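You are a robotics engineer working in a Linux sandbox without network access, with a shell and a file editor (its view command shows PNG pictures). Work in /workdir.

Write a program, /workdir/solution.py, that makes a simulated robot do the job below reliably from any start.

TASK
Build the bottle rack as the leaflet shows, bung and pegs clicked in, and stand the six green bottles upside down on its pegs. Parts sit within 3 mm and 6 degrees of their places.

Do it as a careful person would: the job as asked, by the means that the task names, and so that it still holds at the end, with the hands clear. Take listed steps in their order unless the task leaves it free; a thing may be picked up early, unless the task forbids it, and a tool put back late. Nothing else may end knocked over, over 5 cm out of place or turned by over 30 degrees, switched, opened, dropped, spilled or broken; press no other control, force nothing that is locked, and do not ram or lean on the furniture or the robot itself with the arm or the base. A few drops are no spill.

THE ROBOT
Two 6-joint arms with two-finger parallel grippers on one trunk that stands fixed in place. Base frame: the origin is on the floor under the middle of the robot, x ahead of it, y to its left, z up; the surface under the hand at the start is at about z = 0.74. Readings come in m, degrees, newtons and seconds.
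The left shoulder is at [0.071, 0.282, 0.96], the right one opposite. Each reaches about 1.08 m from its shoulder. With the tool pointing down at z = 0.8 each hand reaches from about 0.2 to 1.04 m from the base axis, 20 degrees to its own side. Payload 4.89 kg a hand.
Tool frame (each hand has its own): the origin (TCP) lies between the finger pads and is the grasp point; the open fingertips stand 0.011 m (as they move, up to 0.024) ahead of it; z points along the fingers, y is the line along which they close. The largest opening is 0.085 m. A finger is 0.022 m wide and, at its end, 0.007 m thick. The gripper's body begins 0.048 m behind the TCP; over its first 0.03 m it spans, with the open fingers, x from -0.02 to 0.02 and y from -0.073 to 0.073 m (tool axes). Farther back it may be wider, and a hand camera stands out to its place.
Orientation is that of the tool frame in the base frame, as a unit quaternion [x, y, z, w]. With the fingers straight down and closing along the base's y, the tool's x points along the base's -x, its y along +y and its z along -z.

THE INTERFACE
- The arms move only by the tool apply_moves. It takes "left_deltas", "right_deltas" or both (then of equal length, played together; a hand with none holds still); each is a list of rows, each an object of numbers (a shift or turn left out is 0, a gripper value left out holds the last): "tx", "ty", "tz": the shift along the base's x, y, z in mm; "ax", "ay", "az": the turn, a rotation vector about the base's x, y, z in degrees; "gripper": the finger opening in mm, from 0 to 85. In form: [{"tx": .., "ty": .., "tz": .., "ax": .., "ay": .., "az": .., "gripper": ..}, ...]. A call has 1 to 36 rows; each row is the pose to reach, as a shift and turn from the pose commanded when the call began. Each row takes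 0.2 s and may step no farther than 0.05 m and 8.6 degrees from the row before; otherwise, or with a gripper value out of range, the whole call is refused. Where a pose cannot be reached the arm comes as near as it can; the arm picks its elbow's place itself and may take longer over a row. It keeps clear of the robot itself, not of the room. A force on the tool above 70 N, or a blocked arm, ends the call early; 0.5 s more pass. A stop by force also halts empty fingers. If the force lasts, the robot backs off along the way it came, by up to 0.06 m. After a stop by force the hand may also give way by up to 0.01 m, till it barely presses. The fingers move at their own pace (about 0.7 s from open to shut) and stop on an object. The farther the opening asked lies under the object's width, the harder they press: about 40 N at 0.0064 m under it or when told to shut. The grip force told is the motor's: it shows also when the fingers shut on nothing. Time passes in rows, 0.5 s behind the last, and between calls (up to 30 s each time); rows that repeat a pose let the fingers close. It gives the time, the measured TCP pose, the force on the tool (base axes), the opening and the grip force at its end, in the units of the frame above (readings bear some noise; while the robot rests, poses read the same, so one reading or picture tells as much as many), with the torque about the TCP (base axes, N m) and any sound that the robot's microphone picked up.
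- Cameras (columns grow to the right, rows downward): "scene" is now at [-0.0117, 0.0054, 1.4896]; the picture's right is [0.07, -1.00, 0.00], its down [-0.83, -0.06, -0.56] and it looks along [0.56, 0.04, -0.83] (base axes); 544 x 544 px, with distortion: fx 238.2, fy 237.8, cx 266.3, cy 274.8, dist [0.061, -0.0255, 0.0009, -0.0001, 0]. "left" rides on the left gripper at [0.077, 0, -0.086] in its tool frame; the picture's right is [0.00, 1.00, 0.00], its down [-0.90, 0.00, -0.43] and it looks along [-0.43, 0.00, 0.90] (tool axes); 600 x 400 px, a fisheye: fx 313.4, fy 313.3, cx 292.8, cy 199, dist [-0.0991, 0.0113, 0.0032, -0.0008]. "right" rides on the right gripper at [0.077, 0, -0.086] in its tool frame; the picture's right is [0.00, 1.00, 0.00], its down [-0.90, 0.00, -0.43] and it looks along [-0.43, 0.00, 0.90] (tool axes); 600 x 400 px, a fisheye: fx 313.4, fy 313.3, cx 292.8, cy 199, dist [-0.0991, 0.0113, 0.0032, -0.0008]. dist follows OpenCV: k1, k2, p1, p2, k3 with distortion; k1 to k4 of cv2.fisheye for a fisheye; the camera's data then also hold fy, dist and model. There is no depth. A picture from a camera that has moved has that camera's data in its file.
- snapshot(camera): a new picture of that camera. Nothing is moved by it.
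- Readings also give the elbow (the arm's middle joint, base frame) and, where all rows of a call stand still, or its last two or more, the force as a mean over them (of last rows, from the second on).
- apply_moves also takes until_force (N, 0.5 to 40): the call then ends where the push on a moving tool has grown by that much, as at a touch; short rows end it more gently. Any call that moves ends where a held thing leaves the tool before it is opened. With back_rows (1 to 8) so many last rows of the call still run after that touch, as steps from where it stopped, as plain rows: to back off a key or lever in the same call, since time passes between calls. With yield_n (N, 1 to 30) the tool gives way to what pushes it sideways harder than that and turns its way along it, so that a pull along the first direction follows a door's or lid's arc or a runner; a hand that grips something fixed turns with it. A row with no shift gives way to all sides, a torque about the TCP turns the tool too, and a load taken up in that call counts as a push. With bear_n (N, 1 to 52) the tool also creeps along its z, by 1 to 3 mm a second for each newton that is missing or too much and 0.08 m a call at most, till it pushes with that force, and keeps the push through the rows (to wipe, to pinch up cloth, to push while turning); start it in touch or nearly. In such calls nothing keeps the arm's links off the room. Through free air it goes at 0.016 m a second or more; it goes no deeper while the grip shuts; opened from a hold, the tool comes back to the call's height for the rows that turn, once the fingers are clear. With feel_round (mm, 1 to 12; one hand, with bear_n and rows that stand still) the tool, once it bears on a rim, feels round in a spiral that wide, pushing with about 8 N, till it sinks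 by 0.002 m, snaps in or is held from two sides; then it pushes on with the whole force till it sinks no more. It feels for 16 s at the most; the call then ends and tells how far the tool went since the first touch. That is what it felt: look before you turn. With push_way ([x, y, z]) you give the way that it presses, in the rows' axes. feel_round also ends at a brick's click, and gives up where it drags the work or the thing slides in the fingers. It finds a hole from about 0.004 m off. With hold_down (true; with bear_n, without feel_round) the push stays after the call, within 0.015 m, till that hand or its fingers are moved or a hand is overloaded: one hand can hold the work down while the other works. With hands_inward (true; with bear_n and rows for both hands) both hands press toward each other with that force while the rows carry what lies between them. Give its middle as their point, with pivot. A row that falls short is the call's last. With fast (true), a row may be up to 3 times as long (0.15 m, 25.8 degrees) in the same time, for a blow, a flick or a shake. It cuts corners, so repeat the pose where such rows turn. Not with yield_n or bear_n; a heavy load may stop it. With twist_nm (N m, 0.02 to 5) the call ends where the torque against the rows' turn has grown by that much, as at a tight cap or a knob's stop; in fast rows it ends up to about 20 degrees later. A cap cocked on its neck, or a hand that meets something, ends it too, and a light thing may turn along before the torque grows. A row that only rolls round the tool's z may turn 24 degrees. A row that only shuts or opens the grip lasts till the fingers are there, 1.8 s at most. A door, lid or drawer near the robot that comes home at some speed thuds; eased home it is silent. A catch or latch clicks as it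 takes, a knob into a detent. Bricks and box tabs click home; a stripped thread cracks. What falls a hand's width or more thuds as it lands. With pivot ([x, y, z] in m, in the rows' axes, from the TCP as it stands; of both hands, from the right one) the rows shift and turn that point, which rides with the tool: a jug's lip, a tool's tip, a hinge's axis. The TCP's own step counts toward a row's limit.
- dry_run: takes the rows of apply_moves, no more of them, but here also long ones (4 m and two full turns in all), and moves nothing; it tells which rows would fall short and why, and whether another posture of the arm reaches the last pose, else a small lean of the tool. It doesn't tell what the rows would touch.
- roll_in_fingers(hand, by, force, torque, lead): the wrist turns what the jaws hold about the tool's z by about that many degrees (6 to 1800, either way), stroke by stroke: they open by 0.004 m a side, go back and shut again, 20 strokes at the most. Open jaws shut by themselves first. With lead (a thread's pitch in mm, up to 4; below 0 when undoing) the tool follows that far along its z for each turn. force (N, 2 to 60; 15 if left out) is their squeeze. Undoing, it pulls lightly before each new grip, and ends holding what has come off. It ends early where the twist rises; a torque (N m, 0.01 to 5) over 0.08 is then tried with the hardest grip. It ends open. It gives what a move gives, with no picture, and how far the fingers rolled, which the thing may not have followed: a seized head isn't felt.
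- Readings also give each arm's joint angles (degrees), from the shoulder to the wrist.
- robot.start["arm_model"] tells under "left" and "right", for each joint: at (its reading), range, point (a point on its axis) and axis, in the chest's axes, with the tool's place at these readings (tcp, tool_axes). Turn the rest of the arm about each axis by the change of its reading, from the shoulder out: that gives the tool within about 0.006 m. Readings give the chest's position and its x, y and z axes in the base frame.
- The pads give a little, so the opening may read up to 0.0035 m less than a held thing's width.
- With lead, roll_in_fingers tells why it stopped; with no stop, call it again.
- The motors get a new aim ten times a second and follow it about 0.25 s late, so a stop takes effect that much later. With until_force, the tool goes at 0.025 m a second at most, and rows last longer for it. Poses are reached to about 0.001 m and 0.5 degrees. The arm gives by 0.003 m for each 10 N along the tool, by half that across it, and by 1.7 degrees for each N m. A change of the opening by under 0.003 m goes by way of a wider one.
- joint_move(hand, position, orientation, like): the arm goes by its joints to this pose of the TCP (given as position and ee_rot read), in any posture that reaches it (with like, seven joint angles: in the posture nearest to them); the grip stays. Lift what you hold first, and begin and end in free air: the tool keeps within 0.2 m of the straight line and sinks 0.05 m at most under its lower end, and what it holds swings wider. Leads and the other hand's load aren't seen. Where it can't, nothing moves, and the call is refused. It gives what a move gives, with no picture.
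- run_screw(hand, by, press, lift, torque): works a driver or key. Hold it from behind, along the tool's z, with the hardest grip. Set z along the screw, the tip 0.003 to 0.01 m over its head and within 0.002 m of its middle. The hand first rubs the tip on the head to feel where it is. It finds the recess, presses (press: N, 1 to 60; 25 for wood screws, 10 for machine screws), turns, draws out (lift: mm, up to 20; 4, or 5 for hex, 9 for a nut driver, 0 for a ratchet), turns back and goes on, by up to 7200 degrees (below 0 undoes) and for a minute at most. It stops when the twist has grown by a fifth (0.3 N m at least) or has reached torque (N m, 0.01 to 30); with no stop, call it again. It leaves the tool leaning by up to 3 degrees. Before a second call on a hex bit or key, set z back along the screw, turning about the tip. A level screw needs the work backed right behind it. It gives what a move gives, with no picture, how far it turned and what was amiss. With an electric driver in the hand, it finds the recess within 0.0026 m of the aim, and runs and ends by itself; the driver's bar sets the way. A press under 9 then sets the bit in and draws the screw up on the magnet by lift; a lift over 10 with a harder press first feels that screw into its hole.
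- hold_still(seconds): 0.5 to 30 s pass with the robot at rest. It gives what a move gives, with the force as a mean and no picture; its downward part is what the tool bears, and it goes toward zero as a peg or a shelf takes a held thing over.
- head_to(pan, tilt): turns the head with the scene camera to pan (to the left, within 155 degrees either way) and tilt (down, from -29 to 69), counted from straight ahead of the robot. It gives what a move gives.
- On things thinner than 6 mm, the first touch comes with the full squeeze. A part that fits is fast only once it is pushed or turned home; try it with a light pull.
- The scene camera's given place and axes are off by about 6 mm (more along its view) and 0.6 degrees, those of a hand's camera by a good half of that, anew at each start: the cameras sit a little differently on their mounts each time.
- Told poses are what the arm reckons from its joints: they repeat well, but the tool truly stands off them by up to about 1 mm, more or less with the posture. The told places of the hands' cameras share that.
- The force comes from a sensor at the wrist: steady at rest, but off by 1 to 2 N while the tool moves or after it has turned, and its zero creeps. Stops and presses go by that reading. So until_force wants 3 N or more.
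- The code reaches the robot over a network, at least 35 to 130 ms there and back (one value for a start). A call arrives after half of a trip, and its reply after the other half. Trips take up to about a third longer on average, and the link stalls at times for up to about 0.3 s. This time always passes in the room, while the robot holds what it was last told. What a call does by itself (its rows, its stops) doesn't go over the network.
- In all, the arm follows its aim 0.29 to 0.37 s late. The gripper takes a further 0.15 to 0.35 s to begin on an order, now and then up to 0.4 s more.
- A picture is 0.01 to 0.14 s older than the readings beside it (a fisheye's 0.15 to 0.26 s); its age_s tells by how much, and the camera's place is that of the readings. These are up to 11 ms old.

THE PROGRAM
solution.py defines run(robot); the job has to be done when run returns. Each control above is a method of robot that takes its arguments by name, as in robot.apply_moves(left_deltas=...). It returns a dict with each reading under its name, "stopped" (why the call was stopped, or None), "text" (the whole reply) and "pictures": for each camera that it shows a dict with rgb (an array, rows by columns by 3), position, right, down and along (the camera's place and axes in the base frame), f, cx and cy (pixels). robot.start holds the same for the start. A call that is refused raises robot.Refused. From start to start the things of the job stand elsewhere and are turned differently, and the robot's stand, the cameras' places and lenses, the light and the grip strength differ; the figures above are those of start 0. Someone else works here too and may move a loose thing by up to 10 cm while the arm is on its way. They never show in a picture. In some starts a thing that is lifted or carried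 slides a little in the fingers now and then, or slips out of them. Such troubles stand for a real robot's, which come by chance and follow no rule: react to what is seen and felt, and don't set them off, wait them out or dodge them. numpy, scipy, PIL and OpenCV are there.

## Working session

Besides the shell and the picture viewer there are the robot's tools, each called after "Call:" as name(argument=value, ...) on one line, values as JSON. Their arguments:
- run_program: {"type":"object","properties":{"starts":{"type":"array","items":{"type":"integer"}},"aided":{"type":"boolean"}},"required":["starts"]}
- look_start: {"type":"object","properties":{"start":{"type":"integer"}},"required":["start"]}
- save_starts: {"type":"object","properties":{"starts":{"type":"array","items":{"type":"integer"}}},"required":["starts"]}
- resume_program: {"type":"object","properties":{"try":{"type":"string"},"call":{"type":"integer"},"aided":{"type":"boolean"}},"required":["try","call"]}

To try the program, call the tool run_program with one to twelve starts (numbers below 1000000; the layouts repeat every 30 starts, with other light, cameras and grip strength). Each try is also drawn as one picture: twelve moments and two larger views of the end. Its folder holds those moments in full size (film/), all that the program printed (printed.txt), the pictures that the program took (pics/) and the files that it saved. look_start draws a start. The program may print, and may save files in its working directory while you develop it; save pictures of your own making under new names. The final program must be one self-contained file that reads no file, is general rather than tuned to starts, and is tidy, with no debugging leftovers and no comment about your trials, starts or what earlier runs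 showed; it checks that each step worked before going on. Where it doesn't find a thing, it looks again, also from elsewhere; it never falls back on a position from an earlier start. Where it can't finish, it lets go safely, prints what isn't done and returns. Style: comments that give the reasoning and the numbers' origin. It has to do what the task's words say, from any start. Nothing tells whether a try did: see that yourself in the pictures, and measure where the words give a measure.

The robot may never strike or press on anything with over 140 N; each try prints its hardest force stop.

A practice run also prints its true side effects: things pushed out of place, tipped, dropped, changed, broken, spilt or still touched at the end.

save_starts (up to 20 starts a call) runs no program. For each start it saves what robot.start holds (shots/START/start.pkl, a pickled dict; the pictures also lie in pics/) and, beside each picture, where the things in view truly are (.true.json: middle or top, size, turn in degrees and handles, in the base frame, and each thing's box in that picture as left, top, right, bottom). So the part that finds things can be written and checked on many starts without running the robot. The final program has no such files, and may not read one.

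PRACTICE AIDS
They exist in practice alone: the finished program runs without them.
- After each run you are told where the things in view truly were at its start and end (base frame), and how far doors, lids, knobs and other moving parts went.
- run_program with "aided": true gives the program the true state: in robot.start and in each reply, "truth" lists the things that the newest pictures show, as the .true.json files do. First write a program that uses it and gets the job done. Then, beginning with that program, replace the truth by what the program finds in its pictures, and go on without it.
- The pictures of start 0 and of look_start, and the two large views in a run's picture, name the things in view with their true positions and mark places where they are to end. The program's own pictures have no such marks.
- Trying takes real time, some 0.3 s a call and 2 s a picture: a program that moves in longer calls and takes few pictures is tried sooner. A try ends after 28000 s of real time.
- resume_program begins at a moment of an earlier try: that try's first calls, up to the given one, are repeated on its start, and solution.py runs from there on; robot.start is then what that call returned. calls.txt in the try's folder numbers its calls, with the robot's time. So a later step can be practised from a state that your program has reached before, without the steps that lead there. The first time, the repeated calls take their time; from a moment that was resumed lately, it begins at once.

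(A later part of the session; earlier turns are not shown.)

Call:
run_program(starts=[2,4,5,6,8,11,12,15], aided=true)

```text
start 2: the program crashed; ended at 0 s after 0 calls; force stops 0; side effects: none; picture: runs/017_start2/film.png
truly, at the start (base frame, m): drip pan middle [0.705, 0.125, 0.749], turned -90.0 degrees; peg rail middle [0.685, -0.098, 0.755], turned 0.0 degrees; peg rail middle [0.685, -0.174, 0.755], turned 0.0 degrees; stubby beer bottle middle [0.547, 0.5, 0.819], turned -165.0 degrees; stubby beer bottle middle [0.602, 0.386, 0.819], turned -116.0 degrees; stubby beer bottle middle [0.686, 0.516, 0.819], turned -131.0 degrees; stubby beer bottle middle [0.533, 0.161, 0.815], turned 101.0 degrees; stubby beer bottle middle [0.795, 0.551, 0.819], turned 100.0 degrees; stubby beer bottle middle [0.789, 0.371, 0.819], turned -51.0 degrees; drain bung middle [0.834, -0.045, 0.752], turned -88.0 degrees; bottle peg middle [0.652, -0.346, 0.78], turned -75.0 degrees; bottle peg middle [0.615, -0.245, 0.784], turned -75.0 degrees; bottle peg middle [0.967, -0.141, 0.78], turned -166.0 degrees; bottle peg middle [0.892, -0.308, 0.78], turned -83.0 degrees; bottle peg middle [0.757, -0.236, 0.784], turned 98.0 degrees; bottle peg middle [0.912, -0.149, 0.78], turned 61.0 degrees
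truly, at the end (base frame, m): drip pan middle [0.705, 0.125, 0.749], turned -90.0 degrees; peg rail middle [0.685, -0.098, 0.755], turned 0.0 degrees; peg rail middle [0.685, -0.174, 0.755], turned 0.0 degrees; stubby beer bottle middle [0.547, 0.5, 0.819], turned -165.0 degrees; stubby beer bottle middle [0.602, 0.386, 0.819], turned -116.0 degrees; stubby beer bottle middle [0.686, 0.516, 0.819], turned -131.0 degrees; stubby beer bottle middle [0.533, 0.161, 0.815], turned 101.0 degrees; stubby beer bottle middle [0.795, 0.551, 0.819], turned 100.0 degrees; stubby beer bottle middle [0.789, 0.371, 0.819], turned -51.0 degrees; drain bung middle [0.834, -0.045, 0.752], turned -88.0 degrees; bottle peg middle [0.652, -0.346, 0.78], turned -75.0 degrees; bottle peg middle [0.615, -0.245, 0.784], turned -75.0 degrees; bottle peg middle [0.967, -0.141, 0.78], turned -166.0 degrees; bottle peg middle [0.892, -0.308, 0.78], turned -83.0 degrees; bottle peg middle [0.757, -0.236, 0.784], turned 98.0 degrees; bottle peg middle [0.912, -0.149, 0.78], turned 61.0 degrees
Traceback (most recent call last):
  File "solution.py", line 1456, in run
    job.build()
    ~~~~~~~~~^^
  File "solution.py", line 1193, in build
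    self.bench.survey()
    ~~~~~~~~~~~~~~~~~^^
  File "solution.py", line 984, in survey
    arm.travel(arm.within_reach(pose_at((x + ahead, y, SAFE_Z), yaw)), self.things, 0.085, SAFE_Z)
    ~~~~~~~~~~^^^^^^^^^^^^^^^^^^^^^^^^^^^^^^^^^^^^^^^^^^^^^^^^^^^^^^^^^^^^^^^^^^^^^^^^^^^^^^^^^^^^
  File "solution.py", line 878, in travel
    self.play(poses or [goal], gap=gap, settle=2)
    ~~~~~~~~~^^^^^^^^^^^^^^^^^^^^^^^^^^^^^^^^^^^^
  File "solution.py", line 793, in play
    reply = self.robot.apply_moves(**{self.name + "_deltas": rows}, **options)
  File "solution.py", line 1445, in f
    r = (s.hook and s.hook(s, k, kw)) or getattr(s.r, k)(**kw); s.n += 1
                    ~~~~~~^^^^^^^^^^
  File "solution.py", line 1465, in HOOK
    if not arm.load: s.plan.pop(h, None); return
                     ^^^^^^^^^^
AttributeError: 'function' object has no attribute 'pop'

start 4: the program crashed; ended at 0 s after 0 calls; force stops 0; side effects: none; picture: runs/017_start4/film.png
truly, at the start (base frame, m): drip pan middle [0.57, 0.158, 0.749], turned -86.0 degrees; peg rail middle [0.535, -0.098, 0.755], turned 0.0 degrees; peg rail middle [0.681, -0.363, 0.751], turned 0.0 degrees; stubby beer bottle middle [0.426, 0.52, 0.819], turned -92.0 degrees; stubby beer bottle middle [0.413, 0.431, 0.819], turned -102.0 degrees; stubby beer bottle middle [0.524, 0.438, 0.819], turned -151.0 degrees; stubby beer bottle middle [0.401, 0.236, 0.815], turned 142.0 degrees; stubby beer bottle middle [0.671, 0.566, 0.819], turned 104.0 degrees; stubby beer bottle middle [0.634, 0.416, 0.819], turned -65.0 degrees; drain bung middle [0.396, -0.202, 0.756], turned -176.0 degrees; bottle peg middle [0.37, -0.254, 0.785], turned -135.0 degrees; bottle peg middle [0.377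, -0.388, 0.78], turned 2.0 degrees; bottle peg middle [0.369, 0.093, 0.78], turned 51.0 degrees; bottle peg middle [0.451, -0.175, 0.784], turned 87.0 degrees; bottle peg middle [0.751, -0.163, 0.78], turned -162.0 degrees; bottle peg middle [0.881, -0.205, 0.78], turned 14.0 degrees
truly, at the end (base frame, m): drip pan middle [0.57, 0.158, 0.749], turned -86.0 degrees; peg rail middle [0.535, -0.098, 0.755], turned 0.0 degrees; peg rail middle [0.681, -0.363, 0.751], turned 0.0 degrees; stubby beer bottle middle [0.426, 0.52, 0.819], turned -92.0 degrees; stubby beer bottle middle [0.413, 0.431, 0.819], turned -102.0 degrees; stubby beer bottle middle [0.524, 0.438, 0.819], turned -151.0 degrees; stubby beer bottle middle [0.401, 0.236, 0.815], turned 142.0 degrees; stubby beer bottle middle [0.671, 0.566, 0.819], turned 104.0 degrees; stubby beer bottle middle [0.634, 0.416, 0.819], turned -65.0 degrees; drain bung middle [0.396, -0.202, 0.756], turned -176.0 degrees; bottle peg middle [0.37, -0.254, 0.785], turned -135.0 degrees; bottle peg middle [0.377, -0.388, 0.78], turned 2.0 degrees; bottle peg middle [0.369, 0.093, 0.78], turned 51.0 degrees; bottle peg middle [0.451, -0.175, 0.784], turned 87.0 degrees; bottle peg middle [0.751, -0.163, 0.78], turned -162.0 degrees; bottle peg middle [0.881, -0.205, 0.78], turned 14.0 degrees
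Traceback (most recent call last):
  File "solution.py", line 1456, in run
    job.build()
    ~~~~~~~~~^^
  File "solution.py", line 1193, in build
    self.bench.survey()
    ~~~~~~~~~~~~~~~~~^^
  File "solution.py", line 984, in survey
    arm.travel(arm.within_reach(pose_at((x + ahead, y, SAFE_Z), yaw)), self.things, 0.085, SAFE_Z)
    ~~~~~~~~~~^^^^^^^^^^^^^^^^^^^^^^^^^^^^^^^^^^^^^^^^^^^^^^^^^^^^^^^^^^^^^^^^^^^^^^^^^^^^^^^^^^^^
  File "solution.py", line 878, in travel
    self.play(poses or [goal], gap=gap, settle=2)
    ~~~~~~~~~^^^^^^^^^^^^^^^^^^^^^^^^^^^^^^^^^^^^
  File "solution.py", line 793, in play
    reply = self.robot.apply_moves(**{self.name + "_deltas": rows}, **options)
  File "solution.py", line 1445, in f
    r = (s.hook and s.hook(s, k, kw)) or getattr(s.r, k)(**kw); s.n += 1
                    ~~~~~~^^^^^^^^^^
  File "solution.py", line 1465, in HOOK
    if not arm.load: s.plan.pop(h, None); return
                     ^^^^^^^^^^
AttributeError: 'function' object has no attribute 'pop'

start 5: the program crashed; ended at 0 s after 0 calls; force stops 0; side effects: none; picture: runs/017_start5/film.png
truly, at the start (base frame, m): drip pan middle [0.658, 0.054, 0.749], turned -82.0 degrees; peg rail middle [0.635, -0.198, 0.755], turned 0.0 degrees; peg rail middle [0.635, -0.274, 0.755], turned 0.0 degrees; stubby beer bottle middle [0.518, 0.433, 0.819], turned 48.0 degrees; stubby beer bottle middle [0.51, 0.317, 0.819], turned -124.0 degrees; stubby beer bottle middle [0.623, 0.407, 0.819], turned -68.0 degrees; stubby beer bottle middle [0.483, 0.097, 0.815], turned -60.0 degrees; stubby beer bottle middle [0.752, 0.431, 0.819], turned 156.0 degrees; stubby beer bottle middle [0.698, 0.31, 0.819], turned 78.0 degrees; drain bung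 middle [0.539, -0.331, 0.756], turned 90.0 degrees; bottle peg middle [0.619, -0.459, 0.78], turned -127.0 degrees; bottle peg middle [0.597, -0.521, 0.78], turned 172.0 degrees; bottle peg middle [0.475, -0.017, 0.78], turned 96.0 degrees; bottle peg middle [0.933, -0.316, 0.78], turned -36.0 degrees; bottle peg middle [0.471, -0.483, 0.78], turned -67.0 degrees; bottle peg middle [0.848, -0.28, 0.78], turned 44.0 degrees
truly, at the end (base frame, m): drip pan middle [0.658, 0.054, 0.749], turned -82.0 degrees; peg rail middle [0.635, -0.198, 0.755], turned 0.0 degrees; peg rail middle [0.635, -0.274, 0.755], turned 0.0 degrees; stubby beer bottle middle [0.518, 0.433, 0.819], turned 48.0 degrees; stubby beer bottle middle [0.51, 0.317, 0.819], turned -124.0 degrees; stubby beer bottle middle [0.623, 0.407, 0.819], turned -68.0 degrees; stubby beer bottle middle [0.483, 0.097, 0.815], turned -60.0 degrees; stubby beer bottle middle [0.752, 0.431, 0.819], turned 156.0 degrees; stubby beer bottle middle [0.698, 0.31, 0.819], turned 78.0 degrees; drain bung middle [0.539, -0.331, 0.756], turned 90.0 degrees; bottle peg middle [0.619, -0.459, 0.78], turned -127.0 degrees; bottle peg middle [0.597, -0.521, 0.78], turned 172.0 degrees; bottle peg middle [0.475, -0.017, 0.78], turned 96.0 degrees; bottle peg middle [0.933, -0.316, 0.78], turned -36.0 degrees; bottle peg middle [0.471, -0.483, 0.78], turned -67.0 degrees; bottle peg middle [0.848, -0.28, 0.78], turned 44.0 degrees
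Traceback (most recent call last):
  File "solution.py", line 1456, in run
    job.build()
    ~~~~~~~~~^^
  File "solution.py", line 1193, in build
    self.bench.survey()
    ~~~~~~~~~~~~~~~~~^^
  File "solution.py", line 984, in survey
    arm.travel(arm.within_reach(pose_at((x + ahead, y, SAFE_Z), yaw)), self.things, 0.085, SAFE_Z)
    ~~~~~~~~~~^^^^^^^^^^^^^^^^^^^^^^^^^^^^^^^^^^^^^^^^^^^^^^^^^^^^^^^^^^^^^^^^^^^^^^^^^^^^^^^^^^^^
  File "solution.py", line 878, in travel
    self.play(poses or [goal], gap=gap, settle=2)
    ~~~~~~~~~^^^^^^^^^^^^^^^^^^^^^^^^^^^^^^^^^^^^
  File "solution.py", line 793, in play
    reply = self.robot.apply_moves(**{self.name + "_deltas": rows}, **options)
  File "solution.py", line 1445, in f
    r = (s.hook and s.hook(s, k, kw)) or getattr(s.r, k)(**kw); s.n += 1
                    ~~~~~~^^^^^^^^^^
  File "solution.py", line 1465, in HOOK
    if not arm.load: s.plan.pop(h, None); return
                     ^^^^^^^^^^
AttributeError: 'function' object has no attribute 'pop'

start 6: the program crashed; ended at 0 s after 0 calls; force stops 0; side effects: none; picture: runs/017_start6/film.png
truly, at the start (base frame, m): drip pan middle [0.701, 0.089, 0.749], turned -82.0 degrees; peg rail middle [0.685, -0.148, 0.755], turned 0.0 degrees; peg rail middle [0.666, -0.221, 0.755], turned 180.0 degrees; stubby beer bottle middle [0.548, 0.443, 0.819], turned -126.0 degrees; stubby beer bottle middle [0.647, 0.46, 0.819], turned 73.0 degrees; stubby beer bottle middle [0.752, 0.497, 0.819], turned -138.0 degrees; stubby beer bottle middle [0.524, 0.01, 0.815], turned 101.0 degrees; stubby beer bottle middle [0.669, 0.316, 0.819], turned 128.0 degrees; stubby beer bottle middle [0.768, 0.308, 0.819], turned 171.0 degrees; drain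 bung middle [0.536, -0.074, 0.752], turned 22.0 degrees; bottle peg middle [0.554, -0.414, 0.78], turned -137.0 degrees; bottle peg middle [0.878, -0.221, 0.78], turned -1.0 degrees; bottle peg middle [0.896, -0.376, 0.78], turned 135.0 degrees; bottle peg middle [0.802, -0.424, 0.78], turned -180.0 degrees; bottle peg middle [0.555, -0.303, 0.784], turned 97.0 degrees; bottle peg middle [0.651, -0.277, 0.784], turned 9.0 degrees
truly, at the end (base frame, m): drip pan middle [0.701, 0.089, 0.749], turned -82.0 degrees; peg rail middle [0.685, -0.148, 0.755], turned 0.0 degrees; peg rail middle [0.666, -0.221, 0.755], turned 180.0 degrees; stubby beer bottle middle [0.548, 0.443, 0.819], turned -126.0 degrees; stubby beer bottle middle [0.647, 0.46, 0.819], turned 73.0 degrees; stubby beer bottle middle [0.752, 0.497, 0.819], turned -138.0 degrees; stubby beer bottle middle [0.524, 0.01, 0.815], turned 101.0 degrees; stubby beer bottle middle [0.669, 0.316, 0.819], turned 128.0 degrees; stubby beer bottle middle [0.768, 0.308, 0.819], turned 171.0 degrees; drain bung middle [0.536, -0.074, 0.752], turned 22.0 degrees; bottle peg middle [0.554, -0.414, 0.78], turned -137.0 degrees; bottle peg middle [0.878, -0.221, 0.78], turned -1.0 degrees; bottle peg middle [0.896, -0.376, 0.78], turned 135.0 degrees; bottle peg middle [0.802, -0.424, 0.78], turned -180.0 degrees; bottle peg middle [0.555, -0.303, 0.784], turned 97.0 degrees; bottle peg middle [0.651, -0.277, 0.784], turned 9.0 degrees
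Traceback (most recent call last):
  File "solution.py", line 1456, in run
    job.build()
    ~~~~~~~~~^^
  File "solution.py", line 1193, in build
    self.bench.survey()
    ~~~~~~~~~~~~~~~~~^^
  File "solution.py", line 984, in survey
    arm.travel(arm.within_reach(pose_at((x + ahead, y, SAFE_Z), yaw)), self.things, 0.085, SAFE_Z)
    ~~~~~~~~~~^^^^^^^^^^^^^^^^^^^^^^^^^^^^^^^^^^^^^^^^^^^^^^^^^^^^^^^^^^^^^^^^^^^^^^^^^^^^^^^^^^^^
  File "solution.py", line 878, in travel
    self.play(poses or [goal], gap=gap, settle=2)
    ~~~~~~~~~^^^^^^^^^^^^^^^^^^^^^^^^^^^^^^^^^^^^
  File "solution.py", line 793, in play
    reply = self.robot.apply_moves(**{self.name + "_deltas": rows}, **options)
  File "solution.py", line 1445, in f
    r = (s.hook and s.hook(s, k, kw)) or getattr(s.r, k)(**kw); s.n += 1
                    ~~~~~~^^^^^^^^^^
  File "solution.py", line 1465, in HOOK
    if not arm.load: s.plan.pop(h, None); return
                     ^^^^^^^^^^
AttributeError: 'function' object has no attribute 'pop'

start 8: the program crashed; ended at 0 s after 0 calls; force stops 0; side effects: none; picture: runs/017_start8/film.png
truly, at the start (base frame, m): drip pan middle [0.728, -0.017, 0.749], turned -13.0 degrees; peg rail middle [0.735, -0.198, 0.755], turned 0.0 degrees; peg rail middle [0.735, -0.274, 0.755], turned 0.0 degrees; stubby beer bottle middle [0.608, 0.43, 0.819], turned -150.0 degrees; stubby beer bottle middle [0.684, 0.171, 0.815], turned 95.0 degrees; stubby beer bottle middle [0.8, 0.342, 0.819], turned 174.0 degrees; stubby beer bottle middle [0.711, 0.265, 0.819], turned -90.0 degrees; stubby beer bottle middle [0.797, 0.435, 0.819], turned 141.0 degrees; stubby beer bottle middle [0.876, 0.181, 0.815], turned -11.0 degrees; drain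 bung middle [0.619, -0.433, 0.752], turned 93.0 degrees; bottle peg middle [0.821, -0.487, 0.78], turned 141.0 degrees; bottle peg middle [0.965, -0.284, 0.78], turned 179.0 degrees; bottle peg middle [1.016, -0.297, 0.78], turned -77.0 degrees; bottle peg middle [0.814, -0.376, 0.784], turned 89.0 degrees; bottle peg middle [0.701, -0.342, 0.784], turned -45.0 degrees; bottle peg middle [0.719, -0.485, 0.78], turned 170.0 degrees
truly, at the end (base frame, m): drip pan middle [0.728, -0.017, 0.749], turned -13.0 degrees; peg rail middle [0.735, -0.198, 0.755], turned 0.0 degrees; peg rail middle [0.735, -0.274, 0.755], turned 0.0 degrees; stubby beer bottle middle [0.608, 0.43, 0.819], turned -150.0 degrees; stubby beer bottle middle [0.684, 0.171, 0.815], turned 95.0 degrees; stubby beer bottle middle [0.8, 0.342, 0.819], turned 174.0 degrees; stubby beer bottle middle [0.711, 0.265, 0.819], turned -90.0 degrees; stubby beer bottle middle [0.797, 0.435, 0.819], turned 141.0 degrees; stubby beer bottle middle [0.876, 0.181, 0.815], turned -11.0 degrees; drain bung middle [0.619, -0.433, 0.752], turned 93.0 degrees; bottle peg middle [0.821, -0.487, 0.78], turned 141.0 degrees; bottle peg middle [0.965, -0.284, 0.78], turned 179.0 degrees; bottle peg middle [1.016, -0.297, 0.78], turned -77.0 degrees; bottle peg middle [0.814, -0.376, 0.784], turned 89.0 degrees; bottle peg middle [0.701, -0.342, 0.784], turned -45.0 degrees; bottle peg middle [0.719, -0.485, 0.78], turned 170.0 degrees
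Traceback (most recent call last):
  File "solution.py", line 1456, in run
    job.build()
    ~~~~~~~~~^^
  File "solution.py", line 1193, in build
    self.bench.survey()
    ~~~~~~~~~~~~~~~~~^^
  File "solution.py", line 984, in survey
    arm.travel(arm.within_reach(pose_at((x + ahead, y, SAFE_Z), yaw)), self.things, 0.085, SAFE_Z)
    ~~~~~~~~~~^^^^^^^^^^^^^^^^^^^^^^^^^^^^^^^^^^^^^^^^^^^^^^^^^^^^^^^^^^^^^^^^^^^^^^^^^^^^^^^^^^^^
  File "solution.py", line 878, in travel
    self.play(poses or [goal], gap=gap, settle=2)
    ~~~~~~~~~^^^^^^^^^^^^^^^^^^^^^^^^^^^^^^^^^^^^
  File "solution.py", line 793, in play
    reply = self.robot.apply_moves(**{self.name + "_deltas": rows}, **options)
  File "solution.py", line 1445, in f
    r = (s.hook and s.hook(s, k, kw)) or getattr(s.r, k)(**kw); s.n += 1
                    ~~~~~~^^^^^^^^^^
  File "solution.py", line 1465, in HOOK
    if not arm.load: s.plan.pop(h, None); return
                     ^^^^^^^^^^
AttributeError: 'function' object has no attribute 'pop'

start 11: the program crashed; ended at 0 s after 0 calls; force stops 0; side effects: none; picture: runs/017_start11/film.png
truly, at the start (base frame, m): drip pan middle [0.556, 0.014, 0.749], turned 180.0 degrees; peg rail middle [0.535, -0.148, 0.755], turned 0.0 degrees; peg rail middle [0.535, -0.224, 0.755], turned 0.0 degrees; stubby beer bottle middle [0.41, 0.33, 0.819], turned 75.0 degrees; stubby beer bottle middle [0.676, 0.211, 0.815], turned 179.0 degrees; stubby beer bottle middle [0.611, 0.452, 0.819], turned -71.0 degrees; stubby beer bottle middle [0.491, 0.443, 0.819], turned 125.0 degrees; stubby beer bottle middle [0.518, 0.214, 0.815], turned -11.0 degrees; stubby beer bottle middle [0.598, 0.369, 0.819], turned 83.0 degrees; drain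 bung middle [0.763, -0.227, 0.752], turned -23.0 degrees; bottle peg middle [0.507, -0.41, 0.78], turned -3.0 degrees; bottle peg middle [0.425, -0.467, 0.78], turned -137.0 degrees; bottle peg middle [0.355, -0.329, 0.78], turned -26.0 degrees; bottle peg middle [0.561, -0.337, 0.784], turned -45.0 degrees; bottle peg middle [0.617, -0.453, 0.78], turned 26.0 degrees; bottle peg middle [0.856, -0.234, 0.78], turned -90.0 degrees
truly, at the end (base frame, m): drip pan middle [0.556, 0.014, 0.749], turned 180.0 degrees; peg rail middle [0.535, -0.148, 0.755], turned 0.0 degrees; peg rail middle [0.535, -0.224, 0.755], turned 0.0 degrees; stubby beer bottle middle [0.41, 0.33, 0.819], turned 75.0 degrees; stubby beer bottle middle [0.676, 0.211, 0.815], turned 179.0 degrees; stubby beer bottle middle [0.611, 0.452, 0.819], turned -71.0 degrees; stubby beer bottle middle [0.491, 0.443, 0.819], turned 125.0 degrees; stubby beer bottle middle [0.518, 0.214, 0.815], turned -11.0 degrees; stubby beer bottle middle [0.598, 0.369, 0.819], turned 83.0 degrees; drain bung middle [0.763, -0.227, 0.752], turned -23.0 degrees; bottle peg middle [0.507, -0.41, 0.78], turned -3.0 degrees; bottle peg middle [0.425, -0.467, 0.78], turned -137.0 degrees; bottle peg middle [0.355, -0.329, 0.78], turned -26.0 degrees; bottle peg middle [0.561, -0.337, 0.784], turned -45.0 degrees; bottle peg middle [0.617, -0.453, 0.78], turned 26.0 degrees; bottle peg middle [0.856, -0.234, 0.78], turned -90.0 degrees
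Traceback (most recent call last):
  File "solution.py", line 1456, in run
    job.build()
    ~~~~~~~~~^^
  File "solution.py", line 1193, in build
    self.bench.survey()
    ~~~~~~~~~~~~~~~~~^^
  File "solution.py", line 984, in survey
    arm.travel(arm.within_reach(pose_at((x + ahead, y, SAFE_Z), yaw)), self.things, 0.085, SAFE_Z)
    ~~~~~~~~~~^^^^^^^^^^^^^^^^^^^^^^^^^^^^^^^^^^^^^^^^^^^^^^^^^^^^^^^^^^^^^^^^^^^^^^^^^^^^^^^^^^^^
  File "solution.py", line 878, in travel
    self.play(poses or [goal], gap=gap, settle=2)
    ~~~~~~~~~^^^^^^^^^^^^^^^^^^^^^^^^^^^^^^^^^^^^
  File "solution.py", line 793, in play
    reply = self.robot.apply_moves(**{self.name + "_deltas": rows}, **options)
  File "solution.py", line 1445, in f
    r = (s.hook and s.hook(s, k, kw)) or getattr(s.r, k)(**kw); s.n += 1
                    ~~~~~~^^^^^^^^^^
  File "solution.py", line 1465, in HOOK
    if not arm.load: s.plan.pop(h, None); return
                     ^^^^^^^^^^
AttributeError: 'function' object has no attribute 'pop'

start 12: the program crashed; ended at 0 s after 0 calls; force stops 0; side effects: none; picture: runs/017_start12/film.png
truly, at the start (base frame, m): drip pan middle [0.62, 0.086, 0.749], turned -88.0 degrees; peg rail middle [0.585, -0.148, 0.755], turned 0.0 degrees; peg rail middle [0.585, -0.224, 0.755], turned 0.0 degrees; stubby beer bottle middle [0.447, 0.484, 0.819], turned 151.0 degrees; stubby beer bottle middle [0.436, 0.386, 0.819], turned 40.0 degrees; stubby beer bottle middle [0.558, 0.502, 0.819], turned 86.0 degrees; stubby beer bottle middle [0.449, 0.119, 0.815], turned 80.0 degrees; stubby beer bottle middle [0.56, 0.345, 0.819], turned -107.0 degrees; stubby beer bottle middle [0.678, 0.364, 0.819], turned -4.0 degrees; drain bung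 middle [0.796, -0.372, 0.752], turned -72.0 degrees; bottle peg middle [0.463, -0.46, 0.78], turned -134.0 degrees; bottle peg middle [0.397, -0.191, 0.78], turned -130.0 degrees; bottle peg middle [0.448, -0.073, 0.78], turned -68.0 degrees; bottle peg middle [0.593, -0.29, 0.784], turned -168.0 degrees; bottle peg middle [0.462, -0.337, 0.784], turned 88.0 degrees; bottle peg middle [0.616, -0.437, 0.78], turned -75.0 degrees
truly, at the end (base frame, m): drip pan middle [0.62, 0.086, 0.749], turned -88.0 degrees; peg rail middle [0.585, -0.148, 0.755], turned 0.0 degrees; peg rail middle [0.585, -0.224, 0.755], turned 0.0 degrees; stubby beer bottle middle [0.447, 0.484, 0.819], turned 151.0 degrees; stubby beer bottle middle [0.436, 0.386, 0.819], turned 40.0 degrees; stubby beer bottle middle [0.558, 0.502, 0.819], turned 86.0 degrees; stubby beer bottle middle [0.449, 0.119, 0.815], turned 80.0 degrees; stubby beer bottle middle [0.56, 0.345, 0.819], turned -107.0 degrees; stubby beer bottle middle [0.678, 0.364, 0.819], turned -4.0 degrees; drain bung middle [0.796, -0.372, 0.752], turned -72.0 degrees; bottle peg middle [0.463, -0.46, 0.78], turned -134.0 degrees; bottle peg middle [0.397, -0.191, 0.78], turned -130.0 degrees; bottle peg middle [0.448, -0.073, 0.78], turned -68.0 degrees; bottle peg middle [0.593, -0.29, 0.784], turned -168.0 degrees; bottle peg middle [0.462, -0.337, 0.784], turned 88.0 degrees; bottle peg middle [0.616, -0.437, 0.78], turned -75.0 degrees
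Traceback (most recent call last):
  File "solution.py", line 1456, in run
    job.build()
    ~~~~~~~~~^^
  File "solution.py", line 1193, in build
    self.bench.survey()
    ~~~~~~~~~~~~~~~~~^^
  File "solution.py", line 984, in survey
    arm.travel(arm.within_reach(pose_at((x + ahead, y, SAFE_Z), yaw)), self.things, 0.085, SAFE_Z)
    ~~~~~~~~~~^^^^^^^^^^^^^^^^^^^^^^^^^^^^^^^^^^^^^^^^^^^^^^^^^^^^^^^^^^^^^^^^^^^^^^^^^^^^^^^^^^^^
  File "solution.py", line 878, in travel
    self.play(poses or [goal], gap=gap, settle=2)
    ~~~~~~~~~^^^^^^^^^^^^^^^^^^^^^^^^^^^^^^^^^^^^
  File "solution.py", line 793, in play
    reply = self.robot.apply_moves(**{self.name + "_deltas": rows}, **options)
  File "solution.py", line 1445, in f
    r = (s.hook and s.hook(s, k, kw)) or getattr(s.r, k)(**kw); s.n += 1
                    ~~~~~~^^^^^^^^^^
  File "solution.py", line 1465, in HOOK
    if not arm.load: s.plan.pop(h, None); return
                     ^^^^^^^^^^
AttributeError: 'function' object has no attribute 'pop'

start 15: the program crashed; ended at 0 s after 0 calls; force stops 0; side effects: none; picture: runs/017_start15/film.png
truly, at the start (base frame, m): drip pan middle [0.678, 0.028, 0.749], turned -14.0 degrees; peg rail middle [0.685, -0.198, 0.755], turned 0.0 degrees; peg rail middle [0.685, -0.274, 0.755], turned 0.0 degrees; stubby beer bottle middle [0.559, 0.309, 0.819], turned 43.0 degrees; stubby beer bottle middle [0.769, 0.429, 0.819], turned 97.0 degrees; stubby beer bottle middle [0.674, 0.371, 0.819], turned -74.0 degrees; stubby beer bottle middle [0.653, 0.247, 0.819], turned -57.0 degrees; stubby beer bottle middle [0.819, 0.354, 0.819], turned 178.0 degrees; stubby beer bottle middle [0.754, 0.241, 0.819], turned -52.0 degrees; drain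 bung middle [0.809, -0.142, 0.752], turned 34.0 degrees; bottle peg middle [0.493, -0.151, 0.78], turned 121.0 degrees; bottle peg middle [0.589, -0.353, 0.784], turned -177.0 degrees; bottle peg middle [0.679, -0.337, 0.784], turned 28.0 degrees; bottle peg middle [0.663, -0.523, 0.78], turned 86.0 degrees; bottle peg middle [0.628, -0.462, 0.78], turned 165.0 degrees; bottle peg middle [0.992, -0.211, 0.78], turned 28.0 degrees
truly, at the end (base frame, m): drip pan middle [0.678, 0.028, 0.749], turned -14.0 degrees; peg rail middle [0.685, -0.198, 0.755], turned 0.0 degrees; peg rail middle [0.685, -0.274, 0.755], turned 0.0 degrees; stubby beer bottle middle [0.559, 0.309, 0.819], turned 43.0 degrees; stubby beer bottle middle [0.769, 0.429, 0.819], turned 97.0 degrees; stubby beer bottle middle [0.674, 0.371, 0.819], turned -74.0 degrees; stubby beer bottle middle [0.653, 0.247, 0.819], turned -57.0 degrees; stubby beer bottle middle [0.819, 0.354, 0.819], turned 178.0 degrees; stubby beer bottle middle [0.754, 0.241, 0.819], turned -52.0 degrees; drain bung middle [0.809, -0.142, 0.752], turned 34.0 degrees; bottle peg middle [0.493, -0.151, 0.78], turned 121.0 degrees; bottle peg middle [0.589, -0.353, 0.784], turned -177.0 degrees; bottle peg middle [0.679, -0.337, 0.784], turned 28.0 degrees; bottle peg middle [0.663, -0.523, 0.78], turned 86.0 degrees; bottle peg middle [0.628, -0.462, 0.78], turned 165.0 degrees; bottle peg middle [0.992, -0.211, 0.78], turned 28.0 degrees
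Traceback (most recent call last):
  File "solution.py", line 1456, in run
    job.build()
    ~~~~~~~~~^^
  File "solution.py", line 1193, in build
    self.bench.survey()
    ~~~~~~~~~~~~~~~~~^^
  File "solution.py", line 984, in survey
    arm.travel(arm.within_reach(pose_at((x + ahead, y, SAFE_Z), yaw)), self.things, 0.085, SAFE_Z)
    ~~~~~~~~~~^^^^^^^^^^^^^^^^^^^^^^^^^^^^^^^^^^^^^^^^^^^^^^^^^^^^^^^^^^^^^^^^^^^^^^^^^^^^^^^^^^^^
  File "solution.py", line 878, in travel
    self.play(poses or [goal], gap=gap, settle=2)
    ~~~~~~~~~^^^^^^^^^^^^^^^^^^^^^^^^^^^^^^^^^^^^
  File "solution.py", line 793, in play
    reply = self.robot.apply_moves(**{self.name + "_deltas": rows}, **options)
  File "solution.py", line 1445, in f
    r = (s.hook and s.hook(s, k, kw)) or getattr(s.r, k)(**kw); s.n += 1
                    ~~~~~~^^^^^^^^^^
  File "solution.py", line 1465, in HOOK
    if not arm.load: s.plan.pop(h, None); return
                     ^^^^^^^^^^
AttributeError: 'function' object has no attribute 'pop'
```

```bash
cd /workdir && cat dev/drops.py && cat dev/build.sh && wc -l src/*.py
```

```text
# practice only: let the load go on purpose now and then, to exercise the recovery
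DROPS = %s      # kind: (chance per grasp, most drops)
def HOOK(s, k, kw):
    if not hasattr(s, 'rng'):
        s.rng = np.random.default_rng(int(abs(s.start['pictures']['left']['f'] * 1e3 + s.start['left_position'][0] * 1e7)) + DROPS.get('seed', 0)); s.plan = {}; s.done = {}
    if k != 'apply_moves' or 'bear_n' in kw: return
    h = 'left' if 'left_deltas' in kw else 'right'; arm = getattr(s.job, h); rows = kw[h + '_deltas']
    if not arm.load: s.plan.pop(h, None); return
    if all(a.load for a in s.job.arms) or arm.clicked and arm.load.thing.lowest < 0.76 and 'lift' not in str(sys._getframe(4)): return
    name = arm.load.thing.kind.name; chance, most = DROPS.get(name, (0, 0))
    if h not in s.plan:
        s.plan[h] = int(s.rng.integers(2, 50 if name == 'bottle' else 24)) if s.rng.random() < chance and s.done.get(name, 0) < most and not arm.makeshift else 10 ** 6
    if s.plan[h] >= len(rows): s.plan[h] -= len(rows); return
    i = s.plan.pop(h); s.done[name] = s.done.get(name, 0) + 1
    rows = [dict(r) for r in (rows + rows[-1:] * 4)[:min(i + 4, 36)]]; rows[i]['gripper'] = min(85, arm.gap * 1000 + 25)
    r = s.r.apply_moves(**{h + '_deltas': rows})
    if abs(pose_of(r[h + '_position'], Rotation.from_quat(r[h + '_ee_rot']).as_matrix())[5]) > 25:     # it lies on the lower finger: jerk away
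        back = -Rotation.from_quat(r[h + '_ee_rot']).as_matrix()[:, 2] * 40
        r = s.r.apply_moves(**{h + '_deltas': [dict(tx=back[0], ty=back[1], tz=back[2])] * 2})
    print('DROP', name, h, np.round(r[h + '_position'], 2))
    return dict(r, stopped='the held thing left the tool')
# build.sh [spy [drops-dict]]
cd /workdir; cat src/*.py > solution.py
[ -n "$1" ] && cat dev/spy.py >> solution.py
[ -n "$2" ] && python -c "import sys; print(open('dev/drops.py').read().replace('%s', sys.argv[1], 1))" "$2" >> solution.py
python -c "import solution" && echo built; date
  101 src/a_head.py
  158 src/b_things.py
  383 src/c_vision.py
  237 src/e_arm.py
  188 src/f_bench.py
  355 src/g_job.py
 1422 total
```

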